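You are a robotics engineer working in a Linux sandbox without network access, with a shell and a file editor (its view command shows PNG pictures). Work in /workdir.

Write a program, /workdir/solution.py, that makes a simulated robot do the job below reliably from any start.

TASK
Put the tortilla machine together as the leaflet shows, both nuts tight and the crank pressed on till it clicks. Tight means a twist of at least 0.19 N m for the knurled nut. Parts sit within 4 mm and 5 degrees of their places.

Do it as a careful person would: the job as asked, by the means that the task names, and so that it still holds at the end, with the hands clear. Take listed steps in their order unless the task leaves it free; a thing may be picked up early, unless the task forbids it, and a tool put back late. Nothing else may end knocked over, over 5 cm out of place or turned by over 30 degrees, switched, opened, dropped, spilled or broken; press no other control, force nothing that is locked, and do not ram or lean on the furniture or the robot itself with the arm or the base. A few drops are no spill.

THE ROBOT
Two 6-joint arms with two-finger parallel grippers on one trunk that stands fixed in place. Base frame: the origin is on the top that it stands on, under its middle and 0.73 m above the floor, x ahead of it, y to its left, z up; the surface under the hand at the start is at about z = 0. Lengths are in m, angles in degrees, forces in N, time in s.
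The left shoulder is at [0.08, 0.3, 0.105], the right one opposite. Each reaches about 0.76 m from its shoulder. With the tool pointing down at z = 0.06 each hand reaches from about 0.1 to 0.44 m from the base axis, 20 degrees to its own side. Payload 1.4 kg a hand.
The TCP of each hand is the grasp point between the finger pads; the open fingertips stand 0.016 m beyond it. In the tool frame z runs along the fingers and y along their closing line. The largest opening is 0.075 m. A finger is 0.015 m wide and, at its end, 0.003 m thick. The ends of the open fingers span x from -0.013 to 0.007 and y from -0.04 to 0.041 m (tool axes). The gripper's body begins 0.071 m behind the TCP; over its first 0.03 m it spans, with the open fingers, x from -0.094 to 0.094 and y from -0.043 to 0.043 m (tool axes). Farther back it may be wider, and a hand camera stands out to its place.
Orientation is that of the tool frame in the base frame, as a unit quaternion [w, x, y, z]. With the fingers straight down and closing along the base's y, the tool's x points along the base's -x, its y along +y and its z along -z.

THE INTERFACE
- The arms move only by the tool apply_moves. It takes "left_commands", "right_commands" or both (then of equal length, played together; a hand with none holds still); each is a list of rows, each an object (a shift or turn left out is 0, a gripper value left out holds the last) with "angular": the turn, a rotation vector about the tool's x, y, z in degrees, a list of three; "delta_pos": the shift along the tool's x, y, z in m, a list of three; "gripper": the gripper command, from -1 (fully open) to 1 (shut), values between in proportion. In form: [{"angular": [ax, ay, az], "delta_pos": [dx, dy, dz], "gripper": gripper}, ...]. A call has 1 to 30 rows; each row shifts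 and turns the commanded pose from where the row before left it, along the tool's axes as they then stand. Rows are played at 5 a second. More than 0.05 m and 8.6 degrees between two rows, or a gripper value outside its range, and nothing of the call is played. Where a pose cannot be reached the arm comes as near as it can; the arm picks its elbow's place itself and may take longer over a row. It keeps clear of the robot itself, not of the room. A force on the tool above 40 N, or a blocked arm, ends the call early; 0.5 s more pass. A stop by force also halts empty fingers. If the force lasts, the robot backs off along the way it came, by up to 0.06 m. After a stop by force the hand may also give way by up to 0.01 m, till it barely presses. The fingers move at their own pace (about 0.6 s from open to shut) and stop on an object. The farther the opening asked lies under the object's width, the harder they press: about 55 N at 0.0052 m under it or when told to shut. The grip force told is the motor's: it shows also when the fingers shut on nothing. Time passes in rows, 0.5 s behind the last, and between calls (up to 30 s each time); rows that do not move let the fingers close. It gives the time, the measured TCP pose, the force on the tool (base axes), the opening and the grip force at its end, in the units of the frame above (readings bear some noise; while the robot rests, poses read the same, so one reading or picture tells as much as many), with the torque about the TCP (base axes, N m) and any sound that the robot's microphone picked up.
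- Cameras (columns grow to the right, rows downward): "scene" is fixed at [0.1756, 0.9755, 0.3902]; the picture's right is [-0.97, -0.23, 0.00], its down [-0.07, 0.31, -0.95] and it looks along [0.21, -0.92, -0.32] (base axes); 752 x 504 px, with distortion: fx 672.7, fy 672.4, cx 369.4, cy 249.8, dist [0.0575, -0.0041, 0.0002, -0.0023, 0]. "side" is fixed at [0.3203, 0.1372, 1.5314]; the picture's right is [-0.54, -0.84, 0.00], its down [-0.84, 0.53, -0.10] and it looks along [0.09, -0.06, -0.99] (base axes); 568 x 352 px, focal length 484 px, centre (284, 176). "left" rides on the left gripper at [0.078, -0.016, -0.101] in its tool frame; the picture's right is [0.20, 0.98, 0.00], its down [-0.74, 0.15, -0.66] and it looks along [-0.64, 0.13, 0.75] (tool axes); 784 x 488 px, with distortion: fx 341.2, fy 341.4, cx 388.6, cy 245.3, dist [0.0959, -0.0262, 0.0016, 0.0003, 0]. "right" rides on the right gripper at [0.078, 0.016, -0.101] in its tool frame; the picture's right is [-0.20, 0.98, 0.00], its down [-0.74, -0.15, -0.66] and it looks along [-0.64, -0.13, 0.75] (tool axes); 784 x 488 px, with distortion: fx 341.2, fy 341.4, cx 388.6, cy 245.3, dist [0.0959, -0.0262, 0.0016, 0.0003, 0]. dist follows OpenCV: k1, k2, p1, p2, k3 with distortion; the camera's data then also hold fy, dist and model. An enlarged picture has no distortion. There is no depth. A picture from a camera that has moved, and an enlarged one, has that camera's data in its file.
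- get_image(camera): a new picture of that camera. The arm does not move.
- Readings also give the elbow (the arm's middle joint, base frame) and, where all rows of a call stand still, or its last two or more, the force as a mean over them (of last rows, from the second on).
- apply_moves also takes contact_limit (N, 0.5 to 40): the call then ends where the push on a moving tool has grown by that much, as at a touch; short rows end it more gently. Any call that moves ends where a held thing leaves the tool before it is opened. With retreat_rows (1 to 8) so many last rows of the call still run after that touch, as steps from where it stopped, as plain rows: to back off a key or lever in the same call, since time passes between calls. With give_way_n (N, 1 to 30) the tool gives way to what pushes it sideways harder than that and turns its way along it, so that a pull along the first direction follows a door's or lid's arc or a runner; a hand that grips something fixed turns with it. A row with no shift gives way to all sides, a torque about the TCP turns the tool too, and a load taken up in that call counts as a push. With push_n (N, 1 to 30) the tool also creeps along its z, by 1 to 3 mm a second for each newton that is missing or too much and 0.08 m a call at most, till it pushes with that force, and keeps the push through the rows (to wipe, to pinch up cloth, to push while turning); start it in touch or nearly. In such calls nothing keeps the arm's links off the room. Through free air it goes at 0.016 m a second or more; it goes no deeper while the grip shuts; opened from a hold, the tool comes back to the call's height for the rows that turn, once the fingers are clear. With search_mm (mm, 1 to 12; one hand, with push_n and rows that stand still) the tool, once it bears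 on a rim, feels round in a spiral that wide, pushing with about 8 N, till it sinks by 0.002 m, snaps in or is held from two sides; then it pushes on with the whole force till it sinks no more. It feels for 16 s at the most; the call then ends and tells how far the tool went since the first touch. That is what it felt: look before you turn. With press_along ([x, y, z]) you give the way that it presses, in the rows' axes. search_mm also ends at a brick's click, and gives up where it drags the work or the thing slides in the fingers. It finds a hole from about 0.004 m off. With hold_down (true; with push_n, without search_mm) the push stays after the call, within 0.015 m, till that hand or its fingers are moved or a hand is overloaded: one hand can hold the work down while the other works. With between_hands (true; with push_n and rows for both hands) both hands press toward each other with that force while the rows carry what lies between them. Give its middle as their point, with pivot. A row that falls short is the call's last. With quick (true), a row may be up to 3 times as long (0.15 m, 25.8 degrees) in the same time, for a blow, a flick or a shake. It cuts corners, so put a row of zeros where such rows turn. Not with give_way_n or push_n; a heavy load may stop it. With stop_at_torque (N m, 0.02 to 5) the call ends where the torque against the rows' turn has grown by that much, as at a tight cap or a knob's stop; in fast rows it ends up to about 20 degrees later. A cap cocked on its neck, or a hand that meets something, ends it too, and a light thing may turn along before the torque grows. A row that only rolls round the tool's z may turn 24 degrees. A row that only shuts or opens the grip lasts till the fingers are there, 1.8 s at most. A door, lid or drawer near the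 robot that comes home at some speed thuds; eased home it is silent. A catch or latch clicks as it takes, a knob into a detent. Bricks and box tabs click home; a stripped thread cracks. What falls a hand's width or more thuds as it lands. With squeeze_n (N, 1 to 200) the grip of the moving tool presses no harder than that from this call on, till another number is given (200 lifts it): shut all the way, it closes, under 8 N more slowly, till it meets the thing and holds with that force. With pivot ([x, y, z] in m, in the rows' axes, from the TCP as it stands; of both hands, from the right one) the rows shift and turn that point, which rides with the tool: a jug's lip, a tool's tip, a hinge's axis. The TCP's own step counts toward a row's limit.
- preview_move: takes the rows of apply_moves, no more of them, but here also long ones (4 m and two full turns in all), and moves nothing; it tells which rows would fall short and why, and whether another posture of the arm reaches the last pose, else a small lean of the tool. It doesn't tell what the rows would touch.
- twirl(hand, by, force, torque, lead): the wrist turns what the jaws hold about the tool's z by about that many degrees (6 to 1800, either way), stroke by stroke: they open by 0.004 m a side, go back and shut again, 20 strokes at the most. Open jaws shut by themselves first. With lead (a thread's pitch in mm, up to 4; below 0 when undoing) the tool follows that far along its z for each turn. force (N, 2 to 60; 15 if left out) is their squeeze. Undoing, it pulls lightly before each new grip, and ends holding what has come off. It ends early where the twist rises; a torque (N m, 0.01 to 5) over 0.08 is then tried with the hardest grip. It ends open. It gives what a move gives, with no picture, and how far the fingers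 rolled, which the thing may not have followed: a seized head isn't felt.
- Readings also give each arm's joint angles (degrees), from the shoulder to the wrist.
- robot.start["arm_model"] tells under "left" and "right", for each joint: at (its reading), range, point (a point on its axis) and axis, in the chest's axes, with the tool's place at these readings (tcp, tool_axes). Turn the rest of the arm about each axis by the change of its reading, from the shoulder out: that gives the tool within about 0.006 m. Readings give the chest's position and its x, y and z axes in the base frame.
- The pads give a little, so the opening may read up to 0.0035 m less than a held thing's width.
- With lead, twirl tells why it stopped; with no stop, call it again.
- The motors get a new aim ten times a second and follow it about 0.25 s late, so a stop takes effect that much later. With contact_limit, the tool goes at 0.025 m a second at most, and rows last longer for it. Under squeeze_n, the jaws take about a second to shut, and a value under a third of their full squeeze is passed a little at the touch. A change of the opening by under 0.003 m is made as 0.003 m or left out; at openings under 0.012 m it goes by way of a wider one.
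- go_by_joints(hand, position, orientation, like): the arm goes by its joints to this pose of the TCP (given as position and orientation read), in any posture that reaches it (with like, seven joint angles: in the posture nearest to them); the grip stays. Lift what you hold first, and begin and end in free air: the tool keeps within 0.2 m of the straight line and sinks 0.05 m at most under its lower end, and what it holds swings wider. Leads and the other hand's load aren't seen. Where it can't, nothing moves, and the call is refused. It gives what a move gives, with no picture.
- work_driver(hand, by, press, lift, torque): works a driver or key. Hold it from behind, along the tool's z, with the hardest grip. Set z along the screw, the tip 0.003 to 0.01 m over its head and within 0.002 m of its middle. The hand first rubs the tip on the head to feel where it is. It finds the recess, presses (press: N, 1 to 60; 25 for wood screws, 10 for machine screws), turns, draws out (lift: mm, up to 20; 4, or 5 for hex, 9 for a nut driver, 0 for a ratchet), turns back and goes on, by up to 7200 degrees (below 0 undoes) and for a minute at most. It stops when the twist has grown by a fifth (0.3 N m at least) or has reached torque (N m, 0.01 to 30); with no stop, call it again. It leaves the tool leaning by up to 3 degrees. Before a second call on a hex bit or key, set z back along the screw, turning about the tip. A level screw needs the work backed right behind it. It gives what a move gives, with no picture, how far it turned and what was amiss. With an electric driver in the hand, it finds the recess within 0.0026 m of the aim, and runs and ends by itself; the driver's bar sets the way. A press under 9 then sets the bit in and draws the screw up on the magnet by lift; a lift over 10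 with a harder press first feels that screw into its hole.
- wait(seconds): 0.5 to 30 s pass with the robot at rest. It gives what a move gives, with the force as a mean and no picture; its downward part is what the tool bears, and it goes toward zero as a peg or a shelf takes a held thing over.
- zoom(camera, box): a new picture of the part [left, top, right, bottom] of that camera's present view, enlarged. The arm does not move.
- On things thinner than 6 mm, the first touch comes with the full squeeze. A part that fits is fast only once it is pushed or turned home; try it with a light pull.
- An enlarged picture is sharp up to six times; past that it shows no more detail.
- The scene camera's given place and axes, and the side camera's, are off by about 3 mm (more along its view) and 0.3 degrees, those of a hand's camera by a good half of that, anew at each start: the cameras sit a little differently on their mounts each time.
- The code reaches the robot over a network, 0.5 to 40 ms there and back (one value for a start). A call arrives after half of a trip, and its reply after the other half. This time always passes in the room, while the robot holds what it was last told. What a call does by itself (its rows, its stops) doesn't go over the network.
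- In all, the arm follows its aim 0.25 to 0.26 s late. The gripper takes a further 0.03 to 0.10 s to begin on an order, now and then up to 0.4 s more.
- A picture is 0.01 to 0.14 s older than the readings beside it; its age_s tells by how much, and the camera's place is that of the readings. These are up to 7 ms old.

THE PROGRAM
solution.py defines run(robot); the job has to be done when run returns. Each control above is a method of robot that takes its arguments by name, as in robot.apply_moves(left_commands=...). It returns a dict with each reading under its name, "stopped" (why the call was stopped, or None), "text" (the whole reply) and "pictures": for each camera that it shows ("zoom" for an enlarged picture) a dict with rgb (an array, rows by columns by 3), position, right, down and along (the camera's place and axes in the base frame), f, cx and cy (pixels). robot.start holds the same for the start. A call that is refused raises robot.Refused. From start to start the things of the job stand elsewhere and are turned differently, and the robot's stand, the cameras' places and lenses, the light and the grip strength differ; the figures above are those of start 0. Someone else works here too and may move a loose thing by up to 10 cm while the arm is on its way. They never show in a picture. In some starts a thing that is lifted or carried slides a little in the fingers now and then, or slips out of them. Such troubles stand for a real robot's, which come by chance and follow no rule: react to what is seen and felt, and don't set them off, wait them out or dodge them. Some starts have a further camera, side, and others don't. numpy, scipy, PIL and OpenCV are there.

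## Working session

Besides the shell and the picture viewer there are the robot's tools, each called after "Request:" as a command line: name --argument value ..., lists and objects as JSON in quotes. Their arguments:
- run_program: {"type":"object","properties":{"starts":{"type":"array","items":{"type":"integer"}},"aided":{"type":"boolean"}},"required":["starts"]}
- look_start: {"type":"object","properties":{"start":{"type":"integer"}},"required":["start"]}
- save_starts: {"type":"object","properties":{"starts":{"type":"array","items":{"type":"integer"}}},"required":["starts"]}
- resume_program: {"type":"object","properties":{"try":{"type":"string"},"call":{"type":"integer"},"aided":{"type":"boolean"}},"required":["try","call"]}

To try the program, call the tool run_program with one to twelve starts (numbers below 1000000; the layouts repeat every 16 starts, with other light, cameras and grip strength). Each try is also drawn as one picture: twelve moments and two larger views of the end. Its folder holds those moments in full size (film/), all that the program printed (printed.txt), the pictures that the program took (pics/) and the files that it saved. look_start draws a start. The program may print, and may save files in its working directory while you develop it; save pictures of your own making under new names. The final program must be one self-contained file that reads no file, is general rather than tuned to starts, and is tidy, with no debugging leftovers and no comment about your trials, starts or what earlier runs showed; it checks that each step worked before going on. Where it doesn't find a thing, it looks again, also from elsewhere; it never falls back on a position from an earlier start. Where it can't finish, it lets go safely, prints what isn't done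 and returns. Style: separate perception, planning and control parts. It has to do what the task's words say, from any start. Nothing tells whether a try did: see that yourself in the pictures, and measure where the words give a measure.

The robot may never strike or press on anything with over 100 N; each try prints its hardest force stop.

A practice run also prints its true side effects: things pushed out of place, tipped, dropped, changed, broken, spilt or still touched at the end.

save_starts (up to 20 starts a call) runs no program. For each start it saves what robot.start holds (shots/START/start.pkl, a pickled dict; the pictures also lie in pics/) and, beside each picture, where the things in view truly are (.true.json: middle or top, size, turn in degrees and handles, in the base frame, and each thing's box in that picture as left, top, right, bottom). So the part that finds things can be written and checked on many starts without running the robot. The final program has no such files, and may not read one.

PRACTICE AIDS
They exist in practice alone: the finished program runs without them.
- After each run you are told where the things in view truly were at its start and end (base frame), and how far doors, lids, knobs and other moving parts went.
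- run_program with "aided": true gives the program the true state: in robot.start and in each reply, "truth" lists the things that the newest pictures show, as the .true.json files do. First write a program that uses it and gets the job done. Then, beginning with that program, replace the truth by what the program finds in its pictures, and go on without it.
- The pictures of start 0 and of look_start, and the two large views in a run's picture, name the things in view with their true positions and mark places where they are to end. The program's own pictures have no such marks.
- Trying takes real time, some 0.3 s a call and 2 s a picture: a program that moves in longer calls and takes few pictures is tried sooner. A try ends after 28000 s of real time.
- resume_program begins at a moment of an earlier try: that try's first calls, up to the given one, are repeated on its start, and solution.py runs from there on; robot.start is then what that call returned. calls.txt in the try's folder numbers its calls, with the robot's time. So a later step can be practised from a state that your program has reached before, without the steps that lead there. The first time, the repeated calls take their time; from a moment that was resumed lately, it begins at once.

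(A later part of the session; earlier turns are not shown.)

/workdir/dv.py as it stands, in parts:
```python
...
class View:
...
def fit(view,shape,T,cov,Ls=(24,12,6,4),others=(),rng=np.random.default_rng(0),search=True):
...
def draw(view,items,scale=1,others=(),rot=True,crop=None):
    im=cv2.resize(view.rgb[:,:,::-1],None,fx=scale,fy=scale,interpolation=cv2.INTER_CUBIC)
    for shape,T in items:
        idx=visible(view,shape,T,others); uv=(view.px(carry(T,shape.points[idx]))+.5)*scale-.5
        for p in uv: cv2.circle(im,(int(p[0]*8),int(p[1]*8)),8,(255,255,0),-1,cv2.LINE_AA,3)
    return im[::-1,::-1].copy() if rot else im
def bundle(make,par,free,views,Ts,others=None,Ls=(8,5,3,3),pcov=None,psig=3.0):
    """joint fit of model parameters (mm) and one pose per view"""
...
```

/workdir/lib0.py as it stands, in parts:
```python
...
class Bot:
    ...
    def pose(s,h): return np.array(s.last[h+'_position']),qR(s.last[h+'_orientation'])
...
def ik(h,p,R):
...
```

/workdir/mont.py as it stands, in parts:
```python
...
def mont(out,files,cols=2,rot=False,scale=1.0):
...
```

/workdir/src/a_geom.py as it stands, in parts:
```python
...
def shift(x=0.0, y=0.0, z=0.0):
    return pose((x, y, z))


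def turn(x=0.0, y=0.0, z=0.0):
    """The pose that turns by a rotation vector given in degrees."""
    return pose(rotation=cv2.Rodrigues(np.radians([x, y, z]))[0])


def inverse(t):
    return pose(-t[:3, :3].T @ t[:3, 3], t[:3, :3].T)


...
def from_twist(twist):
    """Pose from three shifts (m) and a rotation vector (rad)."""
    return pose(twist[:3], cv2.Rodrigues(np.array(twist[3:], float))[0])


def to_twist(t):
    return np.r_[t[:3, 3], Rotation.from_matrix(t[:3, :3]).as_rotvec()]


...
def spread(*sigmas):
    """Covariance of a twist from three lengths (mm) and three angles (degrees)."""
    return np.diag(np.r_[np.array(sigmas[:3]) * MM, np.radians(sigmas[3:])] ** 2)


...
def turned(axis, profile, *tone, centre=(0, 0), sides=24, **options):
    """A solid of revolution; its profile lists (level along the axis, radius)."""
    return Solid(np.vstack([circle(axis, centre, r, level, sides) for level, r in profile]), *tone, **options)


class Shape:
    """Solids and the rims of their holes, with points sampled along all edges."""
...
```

View /workdir/start0/pics/000_scene.png

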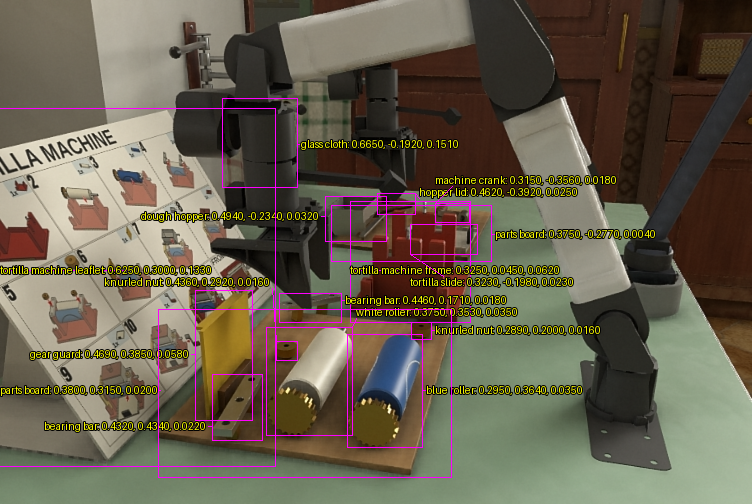

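```bash
cd /workdir && cat mont.py t2.py m_grip.py t3.py tab.py; ls runs runs/008_start8 | head -40; python3 - <<'E'
import pickle,json,glob
from mont import mont
P=pickle.load(open('runs/008_start8/pics.pkl','rb'))
for i,p in enumerate(P): print(i,p[0],p[4],p[3]['rgb'].shape,round(p[3]['f']))
mont('v/a.jpg',[p[3]['rgb'][::-1,::-1,::-1].copy() for p in P[:5]]+[P[0][2]['rgb'][::-1,::-1,::-1].copy()],2)
seen={}
for f in glob.glob('shots/8/pics/*.true.json'):
    for t in json.load(open(f)) if isinstance(json.load(open(f)),list) else json.load(open(f)).get('things',[]):
        print(f[-22:],t)
    break
E
```

```text
import sys,cv2,numpy as np
# usage: mont.py out cols [rot] files...
def mont(out,files,cols=2,rot=False,scale=1.0):
    ims=[]
    for f in files:
        im=cv2.imread(f) if isinstance(f,str) else f
        if rot: im=im[::-1,::-1].copy()
        if scale!=1: im=cv2.resize(im,None,fx=scale,fy=scale,interpolation=cv2.INTER_AREA if scale<1 else cv2.INTER_CUBIC)
        if isinstance(f,str): cv2.putText(im,f.split('/')[-1][:-4],(5,18),0,0.55,(0,255,255),1)
        ims.append(im)
    H=max(i.shape[0] for i in ims);W=max(i.shape[1] for i in ims)
    rows=(len(ims)+cols-1)//cols
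    o=np.zeros((rows*H,cols*W,3),np.uint8)
    for k,i in enumerate(ims): o[k//cols*H:k//cols*H+i.shape[0],k%cols*W:k%cols*W+i.shape[1]]=i
    cv2.imwrite(out,o,[cv2.IMWRITE_JPEG_QUALITY,92])
if __name__=='__main__':
    a=sys.argv[1:]; rot='-r' in a; a=[x for x in a if x!='-r']
    sc=[float(x[2:]) for x in a if x.startswith('-s')]; a=[x for x in a if not x.startswith('-s')]
    mont(a[0],a[2:],int(a[1]),rot,sc[0] if sc else 1)
from m_frame import *
from lib0 import ik
from scipy.optimize import least_squares
P=pickle.load(open('runs/007_start8/pics.pkl','rb'))
par,T2=pickle.load(open('v/fr4.pkl','rb'))
W=shift(0.325,0.0325,0)
def fk(h,q):
    sg=1 if h=='left' else -1
    T=shift(0.06,0.3*sg,0.105)@turn(z=-sg*q[0])@shift(0.02)@turn(y=q[1])@shift(z=0.264)@turn(y=q[2]-90)@shift(0.245,0,0.06)@turn(y=q[3])@shift(0.074)@turn(z=sg*(q[4]-90))@turn(y=90)@turn(z=-sg*q[5])@shift(0.044,0,0.1663)
    return T
for h in ('left','right'):
    D=[];Ms=[]
    for p,T in zip(P,T2[20:]):
        if p[0]!=h: continue
        r=p[1]; q=r[h+'_orientation']; tool=pose(r[h+'_position'],Rotation.from_quat([*q[1:],q[0]]).as_matrix())
        v=View(p[2]); Ms.append(to_twist(inverse(tool)@v.read)); D.append((v.read,W@inverse(T),r))
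    M=from_twist(np.mean(Ms,0)); print(M, np.std(Ms,0))
    Q=[ik(h,(c@inverse(M))[:3,3],(c@inverse(M))[:3,:3]) for c,_,_ in D]
    def res(x,mode):
        o=[]
        for q,(c,C,r) in zip(Q,D):
            dq=x[:6].copy()
            a2=np.radians(q[1]); a3=np.radians(q[1]+q[2]-90); a4=a3+np.radians(q[3])
            if mode: dq[1]+=x[12]*np.sin(a2)+x[13]*np.cos(a3-0.24); dq[2]+=x[14]*np.cos(a3-.24)+x[15]*np.cos(a4); dq[3]+=x[16]*np.cos(a4)
            o.append(to_twist(inverse(fk(h,q+dq)@M@from_twist(x[6:12]*[1e-3,1e-3,1e-3,.01745,.01745,.01745]))@C)*[1e3,1e3,1e3,57.3*3,57.3*3,57.3*3])
        return np.r_[np.ravel(o),x[6:9]/2*.3,x[9:12]/.2*.3,x[12:]/1*.3]
    for mode in (0,1):
        s=least_squares(res,np.zeros(17),args=(mode,)); print(h,s.x)
        R=s.fun[:6*len(Q)].reshape(-1,6)/[1,1,1,3,3,3]; print(R.std(0))
    print(R)
from dv import *
gp=dict(zt=16,xb0=-5,xf0=7,t0=2.3,z1=-4,xb1=-21,xf1=8,t1=6.5,z2=-30,xb2=-43,xf2=9,t2=16,i2=1.5,z3=-45,xf3=9,t3=21,i3=2.5,z4=-58,xb4=-95,tb=9)
def grip(p,op=75):
    g=type('P',(),p); S=[]
    for s in (-1,1):
        Y=lambda a,b:(s*(op/2+a),s*(op/2+b))
        A=((g.xb0,g.xf0),Y(0,g.t0),g.zt);B=((g.xb1,g.xf1),Y(0,g.t1),g.z1);C=((g.xb2,g.xf2),Y(g.i2,g.t2),g.z2);D=((-62,g.xf3),Y(g.i3,g.t3),g.z3)
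        S+=[tapered([A,B]),tapered([B,C]),tapered([C,D]),box((g.xb4,g.xf3),Y(g.i3,g.t3),(g.z4,g.z3))]
    return Shape(S)
def toolpose(r,h):
    q=r[h+'_orientation']; return pose(r[h+'_position'],Rotation.from_quat([*q[1:],q[0]]).as_matrix())
if __name__=='__main__':
    P=pickle.load(open('runs/009_start8/pics.pkl','rb'))
    ims=[]
    for i in (0,2,12,11,10,9,3,7):
        name,r,pic=P[i]; v=View(pic); T=inverse(v.read)@toolpose(r,'left'); sh=grip(gp,r['left_opening']*1000)
        T1,q=fit(v,sh,T,spread(4,4,4,2,2,3) if name not in('open','shut') else spread(2,2,2,.2,.2,.2),Ls=(30,16,8,5) if name not in('open','shut') else (10,6,4)); print(name,q,to_twist(inverse(T)@T1)*[1e3,1e3,1e3,57,57,57])
        ims.append(draw(v,[(sh,T1)],rot=False))
    mont('v/a.jpg',ims,2)
from m_grip import *
import m_grip
def grip2(p,op=75):
    g=type('P',(),p); S=[]
    for s in (-1,1):
        Y=lambda a,b:(s*(op/2+a),s*(op/2+b))
        A=((g.xb0,g.xf0),Y(0,g.t0),g.zt);B=((g.xb1,g.xf1),Y(0,g.t1),g.z1);C=((g.xb2,g.xf2),Y(g.i2,g.t2),g.z2);D=((-62,g.xf3),Y(g.i3,g.t3),g.z3)
        S+=[tapered([A,B]),tapered([B,C]),tapered([C,D]),box((-90,g.xf3+2),Y(g.i3-1,g.t3+1),(-60,g.z3),outline=False)]
    S.append(box((-90,10),(-60,60),(-75,-52),outline=False))
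    return Shape(S,spacing=0.0015)
V=[];T0=[]
for s in range(16):
    d=pickle.load(open(f'shots/{s}/start.pkl','rb'))
    for h in HANDS:
        v=View(d['pictures'][h]); V.append(v); T0.append(inverse(v.read)@toolpose(d,h))
print(np.round(inverse(T0[0]),4),np.std([inverse(t)[:3,3] for t in T0[::2]],0),np.mean([inverse(t)[:3,3] for t in T0[::2]],0),np.mean([inverse(t)[:3,3] for t in T0[1::2]],0))
gp.update(z3=-47,t3=21,t2=15,t1=5.8,xf1=7.5,xf2=8,xf3=8.5,i2=1,i3=2)
Ts=T0
free=['t0','t1','t2','t3','xb0','xb1','xb2','xf1','xf2','xf3','i2','i3','xf0','zt','z1']
for rep in range(4):
    sh=grip2(gp); Ts=[]
    for v,T in zip(V,T0):
        C=inverse(T); A=adjoint(C); t,q=fit(v,sh,T,A@spread(1.7,1.7,2.5,.2,.2,.2)@A.T,Ls=(14,6,4,3)); Ts.append(t)
    gp,Ts=bundle(grip2,gp,free,V,Ts,Ls=(4,3),pcov=spread(.3,.3,.3,.01,.01,.01),psig=0.3)
    D=np.array([to_twist(inverse(a)@b)*[1e3,1e3,1e3,57,57,57] for a,b in zip(T0,Ts)]); print(D[::2].mean(0),D[1::2].mean(0),D.std(0))
    m=D.mean(0)
    for k in gp:
        if k[0]=='x': gp[k]+=m[0]
        if k[0]=='z': gp[k]+=m[2]
print(D[16:18]); print({k:round(float(v),2) for k,v in gp.items()})
sh=grip2(gp)
mont('v/a.jpg',[draw(V[i],[(grip2(gp),Ts[i]@shift(-m[0]*MM,0,-m[2]*MM))],2,rot=False)[300:900,100:1450] for i in (2,5)],1,scale=0.8)
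import json,glob,pickle,collections,sys
T=collections.defaultdict(list)
for s in range(16):
    seen={}
    for f in sorted(glob.glob(f'shots/{s}/pics/*.true.json')):
        for t in json.load(open(f))['things']:
            seen[(t['name'],tuple(t['centre']))]=t
    for (n,c),t in seen.items():
        T[n].append((s,t))
for n,l in T.items():
    print('==',n)
    for s,t in l:
        print(s,t['centre'],t.get('size'),t.get('yaw'),t.get('tilt'),t.get('foot_top_z'), {k:v for k,v in t.items() if k not in ('name','centre','size','yaw','tilt','foot_top_z','box','corners','own_corners')})
for s in range(16):
    d=pickle.load(open(f'shots/{s}/start.pkl','rb'))
    print(s,d['left_position'],d['right_position'],d['chest position'],[(k,v['position'].round(2).tolist(),v['f'],v['rgb'].shape[:2]) for k,v in d['pictures'].items() if k in('scene','side','left')])
runs:
002_start1
003_start0
004_start0
005_start0
006_start0
007_start8
008_start8
009_start8

runs/008_start8:
calls.txt
film
film.png
pics
pics.pkl
printed.txt
solution.py
0 left rollers (488, 784, 3) 908
1 left rollers (488, 784, 3) 908
2 left rollers (488, 784, 3) 908
3 left rollers (488, 784, 3) 908
4 left rollers (488, 784, 3) 908
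5 left guard (488, 784, 3) 1045
6 left guard (488, 784, 3) 1045
7 left guard (488, 784, 3) 1045
8 left guard (488, 784, 3) 1045
9 left bars (488, 784, 3) 1179
10 left bars (488, 784, 3) 1180
11 left bars (488, 784, 3) 1180
12 left bars (488, 784, 3) 1179
13 left nuts (488, 784, 3) 1692
14 left nuts (488, 784, 3) 1692
15 right slide (488, 784, 3) 908
16 right slide (488, 784, 3) 908
17 right slide (488, 784, 3) 908
18 right slide (488, 784, 3) 908
19 right slide (488, 784, 3) 908
20 right hopper (488, 784, 3) 908
21 right hopper (488, 784, 3) 908
22 right hopper (488, 784, 3) 908
23 right hopper (488, 784, 3) 913
24 right hopper (488, 784, 3) 908
25 right hopper (488, 784, 3) 908
26 right crank (488, 784, 3) 1355
27 right crank (488, 784, 3) 1354
28 right crank (488, 784, 3) 1354
29 right crank (488, 784, 3) 1354
30 right crank (488, 784, 3) 1354
31 right crank (488, 784, 3) 1353
32 right lid (488, 784, 3) 1087
33 right lid (488, 784, 3) 1086
34 right lid (488, 784, 3) 1090
35 right lid (488, 784, 3) 1085
ics/000_side.true.json {'name': 'tortilla machine frame', 'centre': [0.325, 0.045, 0.062], 'size': [0.184, 0.15, 0.123], 'yaw': -90.0, 'tilt': 0, 'foot_top_z': [0.0, 0.123], 'box': [244, 168, 322, 232]}
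ics/000_side.true.json {'name': 'white roller', 'centre': [0.375, 0.353, 0.035], 'size': [0.046, 0.046, 0.186], 'yaw': -180.0, 'tilt': 90, 'foot_top_z': [0.012, 0.058], 'box': [371, 195, 436, 217]}
ics/000_side.true.json {'name': 'blue roller', 'centre': [0.295, 0.364, 0.035], 'size': [0.046, 0.046, 0.164], 'yaw': -180.0, 'tilt': 90, 'foot_top_z': [0.012, 0.058], 'box': [375, 165, 413, 186]}
ics/000_side.true.json {'name': 'bearing bar', 'centre': [0.44, 0.24, 0.022], 'size': [0.018, 0.1, 0.027], 'yaw': -90.0, 'tilt': 0, 'foot_top_z': [0.008, 0.035], 'box': [360, 216, 373, 258]}
ics/000_side.true.json {'name': 'bearing bar', 'centre': [0.44, 0.188, 0.022], 'size': [0.018, 0.1, 0.027], 'yaw': -90.0, 'tilt': 0, 'foot_top_z': [0.008, 0.035], 'box': [339, 218, 351, 260]}
ics/000_side.true.json {'name': 'gear guard', 'centre': [0.469, 0.385, 0.058], 'size': [0.012, 0.106, 0.099], 'yaw': 0.0, 'tilt': 0, 'foot_top_z': [0.008, 0.107], 'box': [446, 236, 460, 242]}
ics/000_side.true.json {'name': 'dough hopper', 'centre': [0.475, -0.177, 0.034], 'size': [0.148, 0.09, 0.052], 'yaw': -95.0, 'tilt': 0, 'foot_top_z': [0.008, 0.06], 'box': [170, 248, 227, 286]}
ics/000_side.true.json {'name': 'hopper lid', 'centre': [0.506, -0.371, 0.025], 'size': [0.104, 0.076, 0.034], 'yaw': -35.0, 'tilt': 0, 'foot_top_z': [0.008, 0.042], 'box': [90, 260, 137, 315]}
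ics/000_side.true.json {'name': 'tortilla slide', 'centre': [0.349, -0.159, 0.023], 'size': [0.121, 0.124, 0.03], 'yaw': -95.0, 'tilt': 0, 'foot_top_z': [0.008, 0.038], 'box': [176, 189, 227, 241]}
ics/000_side.true.json {'name': 'knurled nut', 'centre': [0.345, 0.2, 0.016], 'size': [0.025, 0.025, 0.015], 'yaw': -90.0, 'tilt': 0, 'foot_top_z': [0.008, 0.023], 'box': [339, 196, 350, 206]}
ics/000_side.true.json {'name': 'knurled nut', 'centre': [0.289, 0.2, 0.016], 'size': [0.025, 0.025, 0.015], 'yaw': -90.0, 'tilt': 0, 'foot_top_z': [0.008, 0.023], 'box': [337, 174, 347, 185]}
ics/000_side.true.json {'name': 'machine crank', 'centre': [0.338, -0.316, 0.018], 'size': [0.072, 0.02, 0.066], 'yaw': -5.0, 'tilt': 90, 'foot_top_z': [0.008, 0.028], 'box': [145, 202, 153, 210]}
ics/000_side.true.json {'name': 'parts board', 'centre': [0.38, 0.315, 0.02], 'size': [0.3, 0.25, 0.039], 'yaw': -90.0, 'tilt': 0, 'foot_top_z': [0.0, 0.039], 'box': [326, 162, 459, 267]}
ics/000_side.true.json {'name': 'parts board', 'centre': [0.399, -0.239, 0.004], 'size': [0.3, 0.25, 0.008], 'yaw': -95.0, 'tilt': 0, 'foot_top_z': [0.0, 0.008], 'box': [113, 189, 233, 291]}
ics/000_side.true.json {'name': 'tortilla machine leaflet', 'centre': [0.625, 0.3, 0.133], 'size': [0.42, 0.193, 0.265], 'yaw': -90.0, 'tilt': 0, 'foot_top_z': [0.0, 0.265], 'box': [308, 265, 553, 352]}
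ics/000_side.true.json {'name': 'glass cloth', 'centre': [0.665, -0.192, 0.151], 'corners': [[0.765, -0.255, 0.113], [0.584, -0.11, 0.239], [0.566, -0.131, 0.205], [0.744, -0.273, 0.092]], 'top_z': 0.261, 'own_corners': [[0.763, -0.255, 0.049], [0.587, -0.117, 0.047], [0.576, -0.129, 0.05], [0.745, -0.27, 0.05]], 'lies_open': 0.13, 'box': [170, 307, 222, 352]}
```

View /workdir/v/a.jpg

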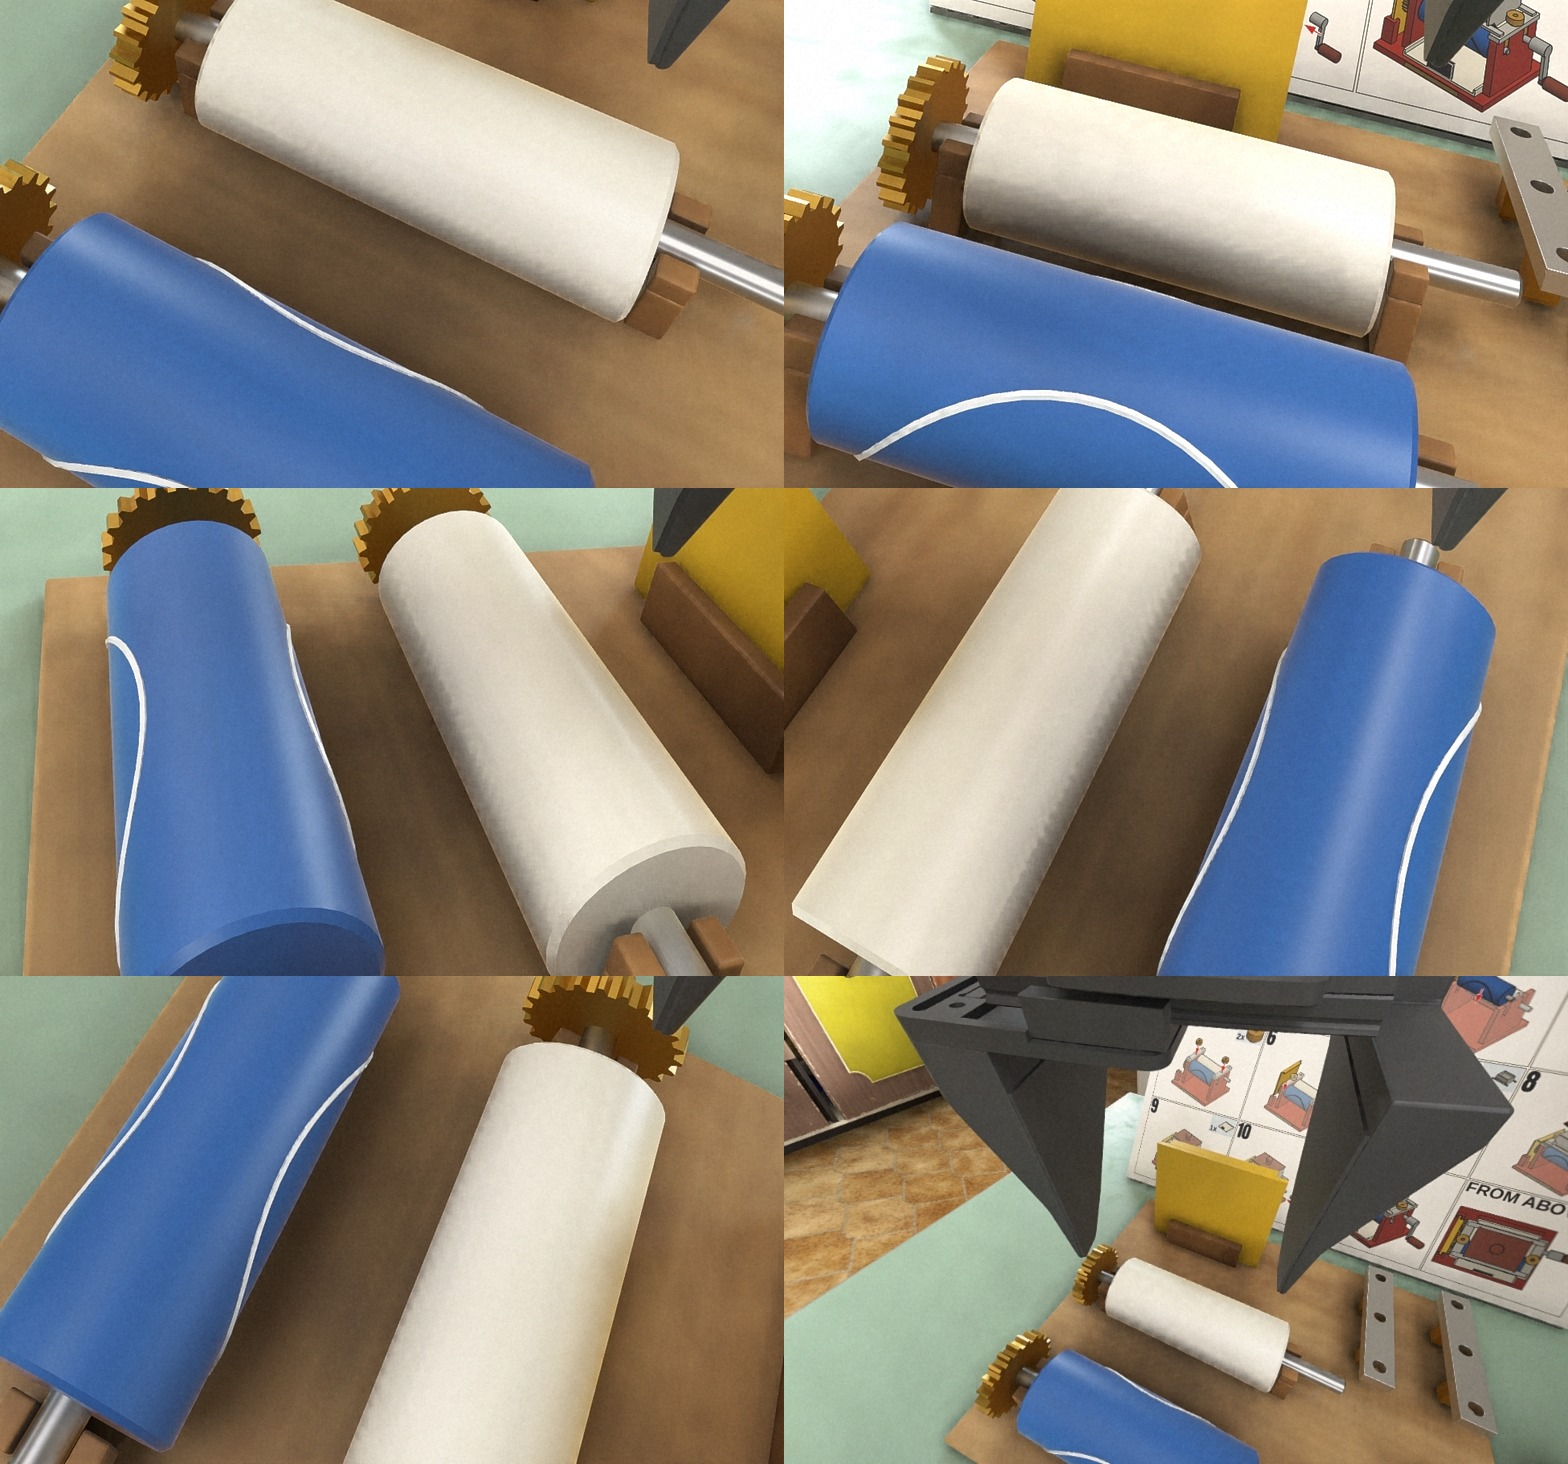

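```bash
cd /workdir && cat > meas.py <<'E'
from m_frame import *
from lib0 import ik
from scipy.optimize import least_squares
import os
def fk(h,q):
    sg=1 if h=='left' else -1
    return shift(0.06,0.3*sg,0.105)@turn(z=-sg*q[0])@shift(0.02)@turn(y=q[1])@shift(z=0.264)@turn(y=q[2]-90)@shift(0.245,0,0.06)@turn(y=q[3])@shift(0.074)@turn(z=sg*(q[4]-90))@turn(y=90)@turn(z=-sg*q[5])@shift(0.044,0,0.1663)
def toolpose(r,h):
    q=r[h+'_orientation']; return pose(r[h+'_position'],Rotation.from_quat([*q[1:],q[0]]).as_matrix())
def model(h,q,x,M):
    dq=x[:6].copy(); a2=np.radians(q[1]); a3=np.radians(q[1]+q[2]-90); a4=a3+np.radians(q[3])
    dq[1]+=x[12]*np.sin(a2)+x[13]*np.cos(a3-0.24); dq[2]+=x[14]*np.cos(a3-.24)+x[15]*np.cos(a4); dq[3]+=x[16]*np.cos(a4)
    return fk(h,q+dq)@M@from_twist(x[6:12]*[1e-3,1e-3,1e-3,.01745,.01745,.01745])
if not os.path.exists('v/cal8.pkl'):
    P=pickle.load(open('runs/007_start8/pics.pkl','rb')); par,T2=pickle.load(open('v/fr4.pkl','rb')); W=shift(0.325,0.0325,0); CAL={}
    for h in HANDS:
        D=[];Ms=[]
        for p,T in zip(P,T2[20:]):
            if p[0]!=h: continue
            v=View(p[2]); Ms.append(to_twist(inverse(toolpose(p[1],h))@v.read)); D.append((v.read,W@inverse(T)))
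        M=from_twist(np.mean(Ms,0)); Q=[ik(h,(c@inverse(M))[:3,3],(c@inverse(M))[:3,:3]) for c,_ in D]
        res=lambda x: np.r_[np.ravel([to_twist(inverse(model(h,q,x,M))@C)*[1e3,1e3,1e3,172,172,172] for q,(c,C) in zip(Q,D)]),x[6:9]/2*.3,x[9:12]/.2*.3,x[12:]*.3]
        CAL[h]=(least_squares(res,np.zeros(17)).x,M)
    pickle.dump(CAL,open('v/cal8.pkl','wb'))
CAL=pickle.load(open('v/cal8.pkl','rb'))
P8=pickle.load(open('runs/008_start8/pics.pkl','rb'))
def views(ids,P=P8):
    """full and zoom views with the calibrated camera pose"""
    out=[]
    for i in ids:
        h=P[i][0]; v=View(P[i][2]); x,M=CAL[h]; t=v.read@inverse(M)
        C=model(h,ik(h,t[:3,3],t[:3,:3]),x,M); v.C=C; z=View(P[i][3]); z.C=C@inverse(v.read)@z.read
        out.append((v,z))
    return out
def first(V,sh,W,cov=(4,4,4,1.5,1.5,1.5),Ls=(16,8,5)):
    Ts=[];Tz=[]
    for v,z in V:
        T0=inverse(v.C)@W; T,q=fit(v,sh,T0,spread(*cov),Ls=Ls); Ts.append(T)
        Tz.append(fit(z,sh,inverse(z.C)@v.C@T,spread(1,1,1,.5,.5,.5),Ls=(8,5))[0])
        print(round(q,2),to_twist(inverse(W)@v.C@T)*[1e3,1e3,1e3,57,57,57])
    return Ts,Tz
def G(p): return type('P',(),p)
def report(V,Ts,W):
    for v,T in zip(V,Ts): print(to_twist(inverse(W)@v.C@T)*[1e3,1e3,1e3,57,57,57])
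E
cat > m_roll.py <<'E'
from meas import *
def roll(p):
    g=G(p); S=[]
    for cx,y0 in ((0,g.yw),(-80,g.yb)):
        o=dict(centre=(cx,g.zc),sides=36)
        S.append(turned(1,[(-g.b,g.r-g.c),(-g.b+g.c,g.r),(g.b-g.c,g.r),(g.b,g.r-g.c)],**o))
        S.append(turned(1,[(y0,g.rs),(g.g0,g.rs)],**o))
        S.append(turned(1,[(g.g0,g.rg),(g.g1,g.rg)],**o))
        for s in (-1,1):
            ys=sorted((s*g.k0,s*g.k1))
            S.append(box((cx-g.kx,cx+g.kx),ys,(8,g.ks)))
            S.append(box((cx-g.kx,cx-g.ki),ys,(g.ks,g.kz)));S.append(box((cx+g.ki,cx+g.kx),ys,(g.ks,g.kz)))
    return Shape(S,spacing=0.002)
par=dict(b=58,r=22,c=1.2,rs=5,yw=-100,yb=-78,g0=78,g1=86,rg=21.5,zc=35,k0=61,k1=69,kx=14,ki=6,ks=30,kz=39)
V=views(range(5)); W=shift(0.375,0.360,0)
Ts,Tz=first(V,roll(par),W)
A=[v for v,z in V]+[z for v,z in V]; T=Ts+Tz
for r in range(3):
    par,T=bundle(roll,par,['b','r','c','rs','yw','yb','g0','g1','rg','k0','k1','kx','ki','kz'],A,T,Ls=(10,6,4) if r==0 else (5,3))
report(A,T,W)
mont('v/a.jpg',[draw(A[i],[(roll(par),T[i])]) for i in (5,6,7,8,9)]+[draw(A[1],[(roll(par),T[1])],2)[-488:,300:1084]],2)
E
python3 m_roll.py
```

```text
0.68 [-8.2814 -6.1359  1.5065 -0.2663  3.6695 -0.4463]
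0.59 [ 5.9127  0.5726 -8.8792 -0.5803 -0.703  -1.191 ]
0.75 [-5.204  -7.1154  0.1189  1.3621  1.8548  0.5557]
0.7 [-5.8874 -1.1979  1.3854 -0.4555  1.6028 -0.0703]
0.7 [-5.0071 -7.1436  0.1726 -4.0206  2.0478  0.7316]
b=59.98(0.02) r=23.07(0.01) c=1.46(0.02) rs=4.77(0.02) yw=-98.26(0.11) yb=-76.87(0.09) g0=77.91(0.03) g1=85.33(0.05) rg=23.47(0.02) k0=62.99(0.03) k1=72.71(0.03) kx=11.84(0.02) ki=5.70(0.03) kz=38.57(0.03)
q [0.83 0.73 0.84 0.84 0.82 0.79 0.47 0.83 0.87 0.68]
b=60.01(0.02) r=23.05(0.01) c=1.44(0.01) rs=4.84(0.02) yw=-98.70(0.10) yb=-76.80(0.08) g0=77.93(0.03) g1=85.10(0.05) rg=23.53(0.02) k0=63.00(0.03) k1=72.75(0.03) kx=11.83(0.02) ki=5.71(0.03) kz=38.51(0.03)
q [0.83 0.85 0.84 0.84 0.81 0.8  0.56 0.83 0.88 0.67]
b=59.98(0.02) r=23.06(0.01) c=1.45(0.01) rs=4.90(0.02) yw=-98.68(0.10) yb=-76.80(0.09) g0=77.91(0.03) g1=85.02(0.05) rg=23.56(0.02) k0=62.97(0.03) k1=72.73(0.03) kx=11.84(0.02) ki=5.70(0.02) kz=38.62(0.03)
q [0.83 0.85 0.84 0.85 0.81 0.8  0.62 0.83 0.88 0.68]
[-4.3456 -3.7761 -2.6161  1.0325  0.6651 -0.3814]
[-4.7627 -3.6338 -4.4588  0.6462  0.8419  0.1205]
[-2.8698 -4.4058 -2.6818  0.7462  0.2865 -0.1611]
[-3.7963 -1.5327 -2.8045  1.106   0.4387 -0.0327]
[-5.0125 -5.1111 -5.0834  1.009   0.8363 -0.0831]
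[-4.294  -3.7959 -3.0832  0.968   0.7728 -0.365 ]
[-2.5075 -2.648  -5.8945  0.628   0.5301  0.0883]
[-2.9521 -4.2112 -2.5512  0.9397  0.3855 -0.1692]
[-3.8198 -1.6622 -3.0991  0.92    0.5538 -0.0948]
[-5.1845 -4.9065 -5.5355 -0.093   1.2979 -0.2056]
```

View /workdir/v/a.jpg

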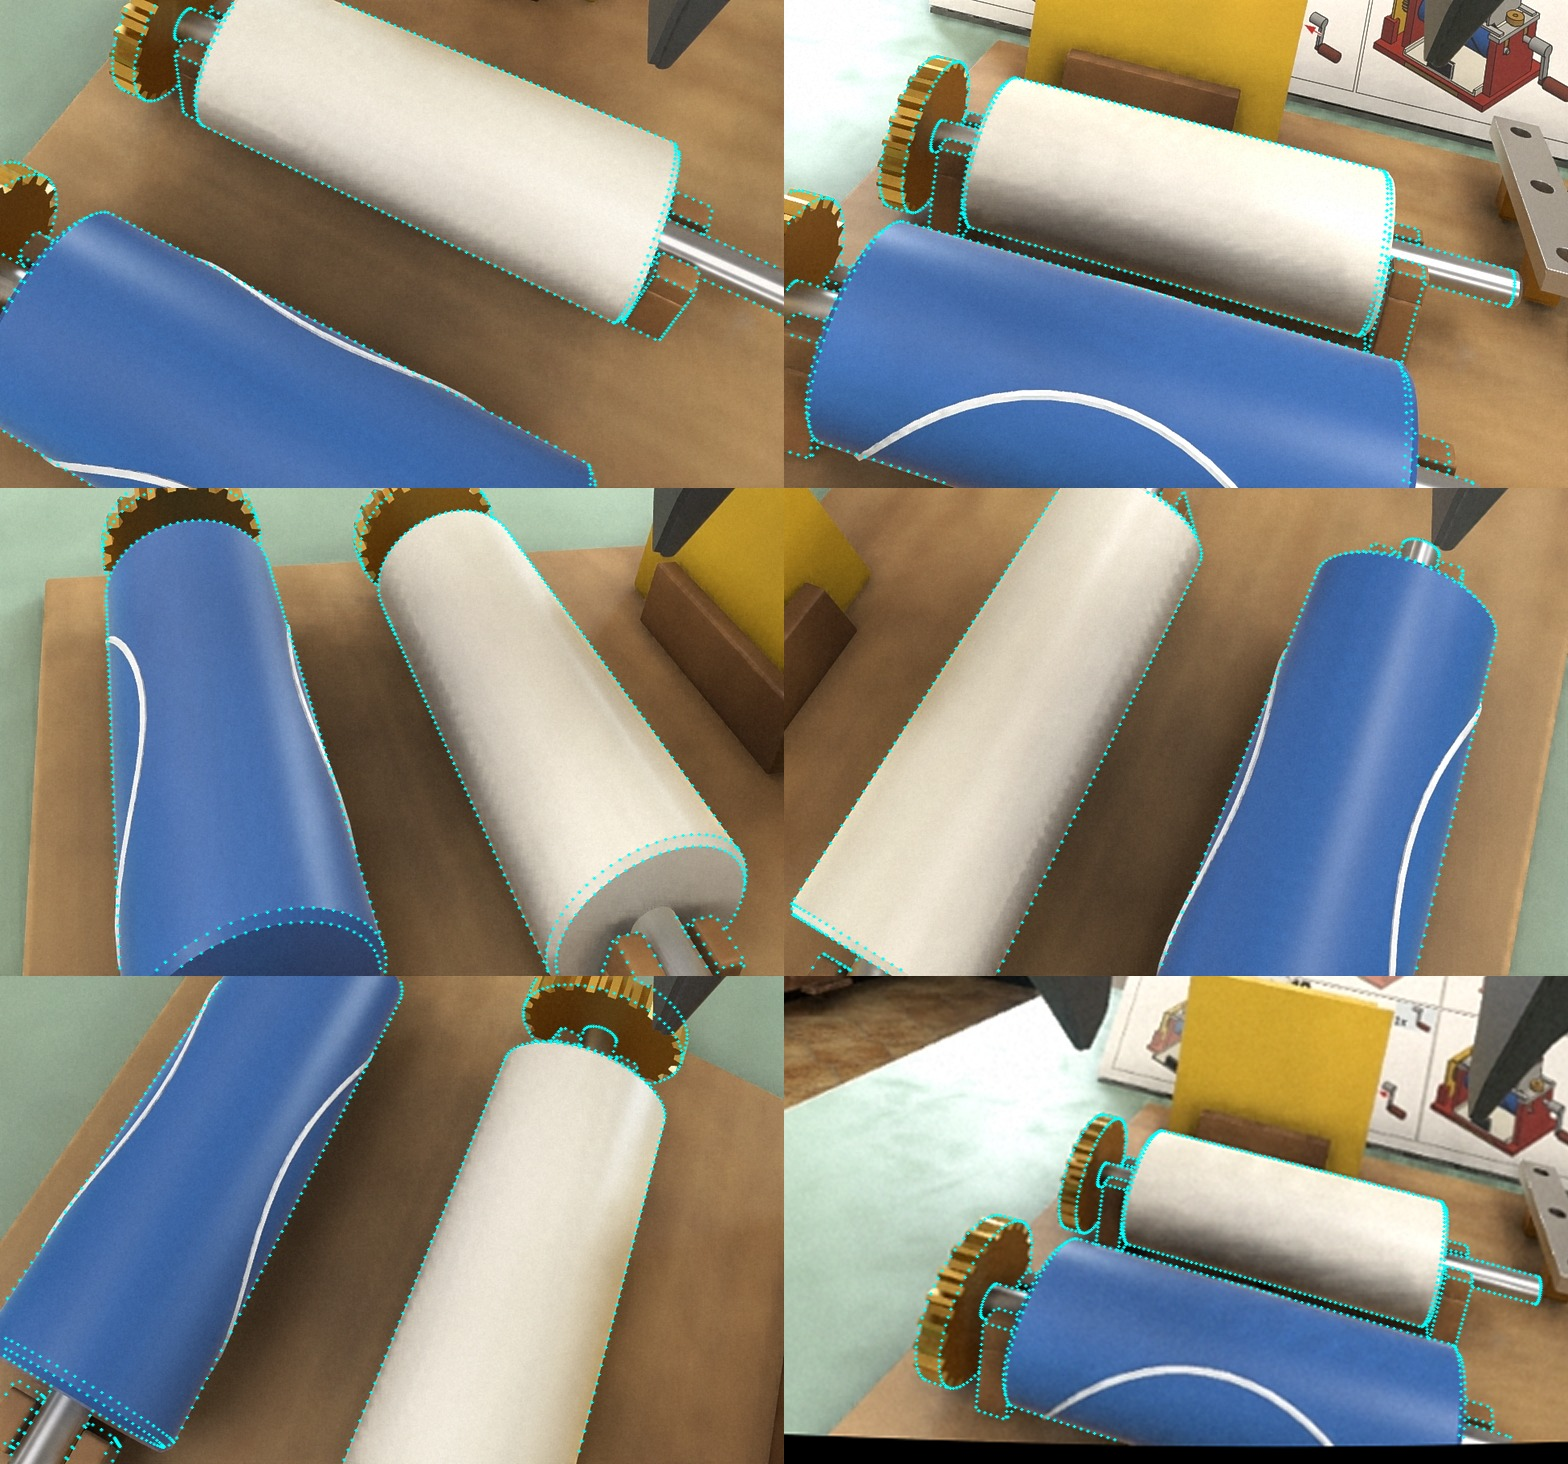

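```bash
cd /workdir
python3 - <<'E'
import pickle
from mont import mont
P=pickle.load(open('runs/008_start8/pics.pkl','rb'))
mont('v/a.jpg',[p[3]['rgb'][::-1,::-1,::-1].copy() for p in P[5:9]+P[9:13]],2,scale=0.9)
mont('v/b.jpg',[p[3]['rgb'][::-1,::-1,::-1].copy() for p in P[13:15]],2,scale=0.9)
E
```

```text
(no output)
```

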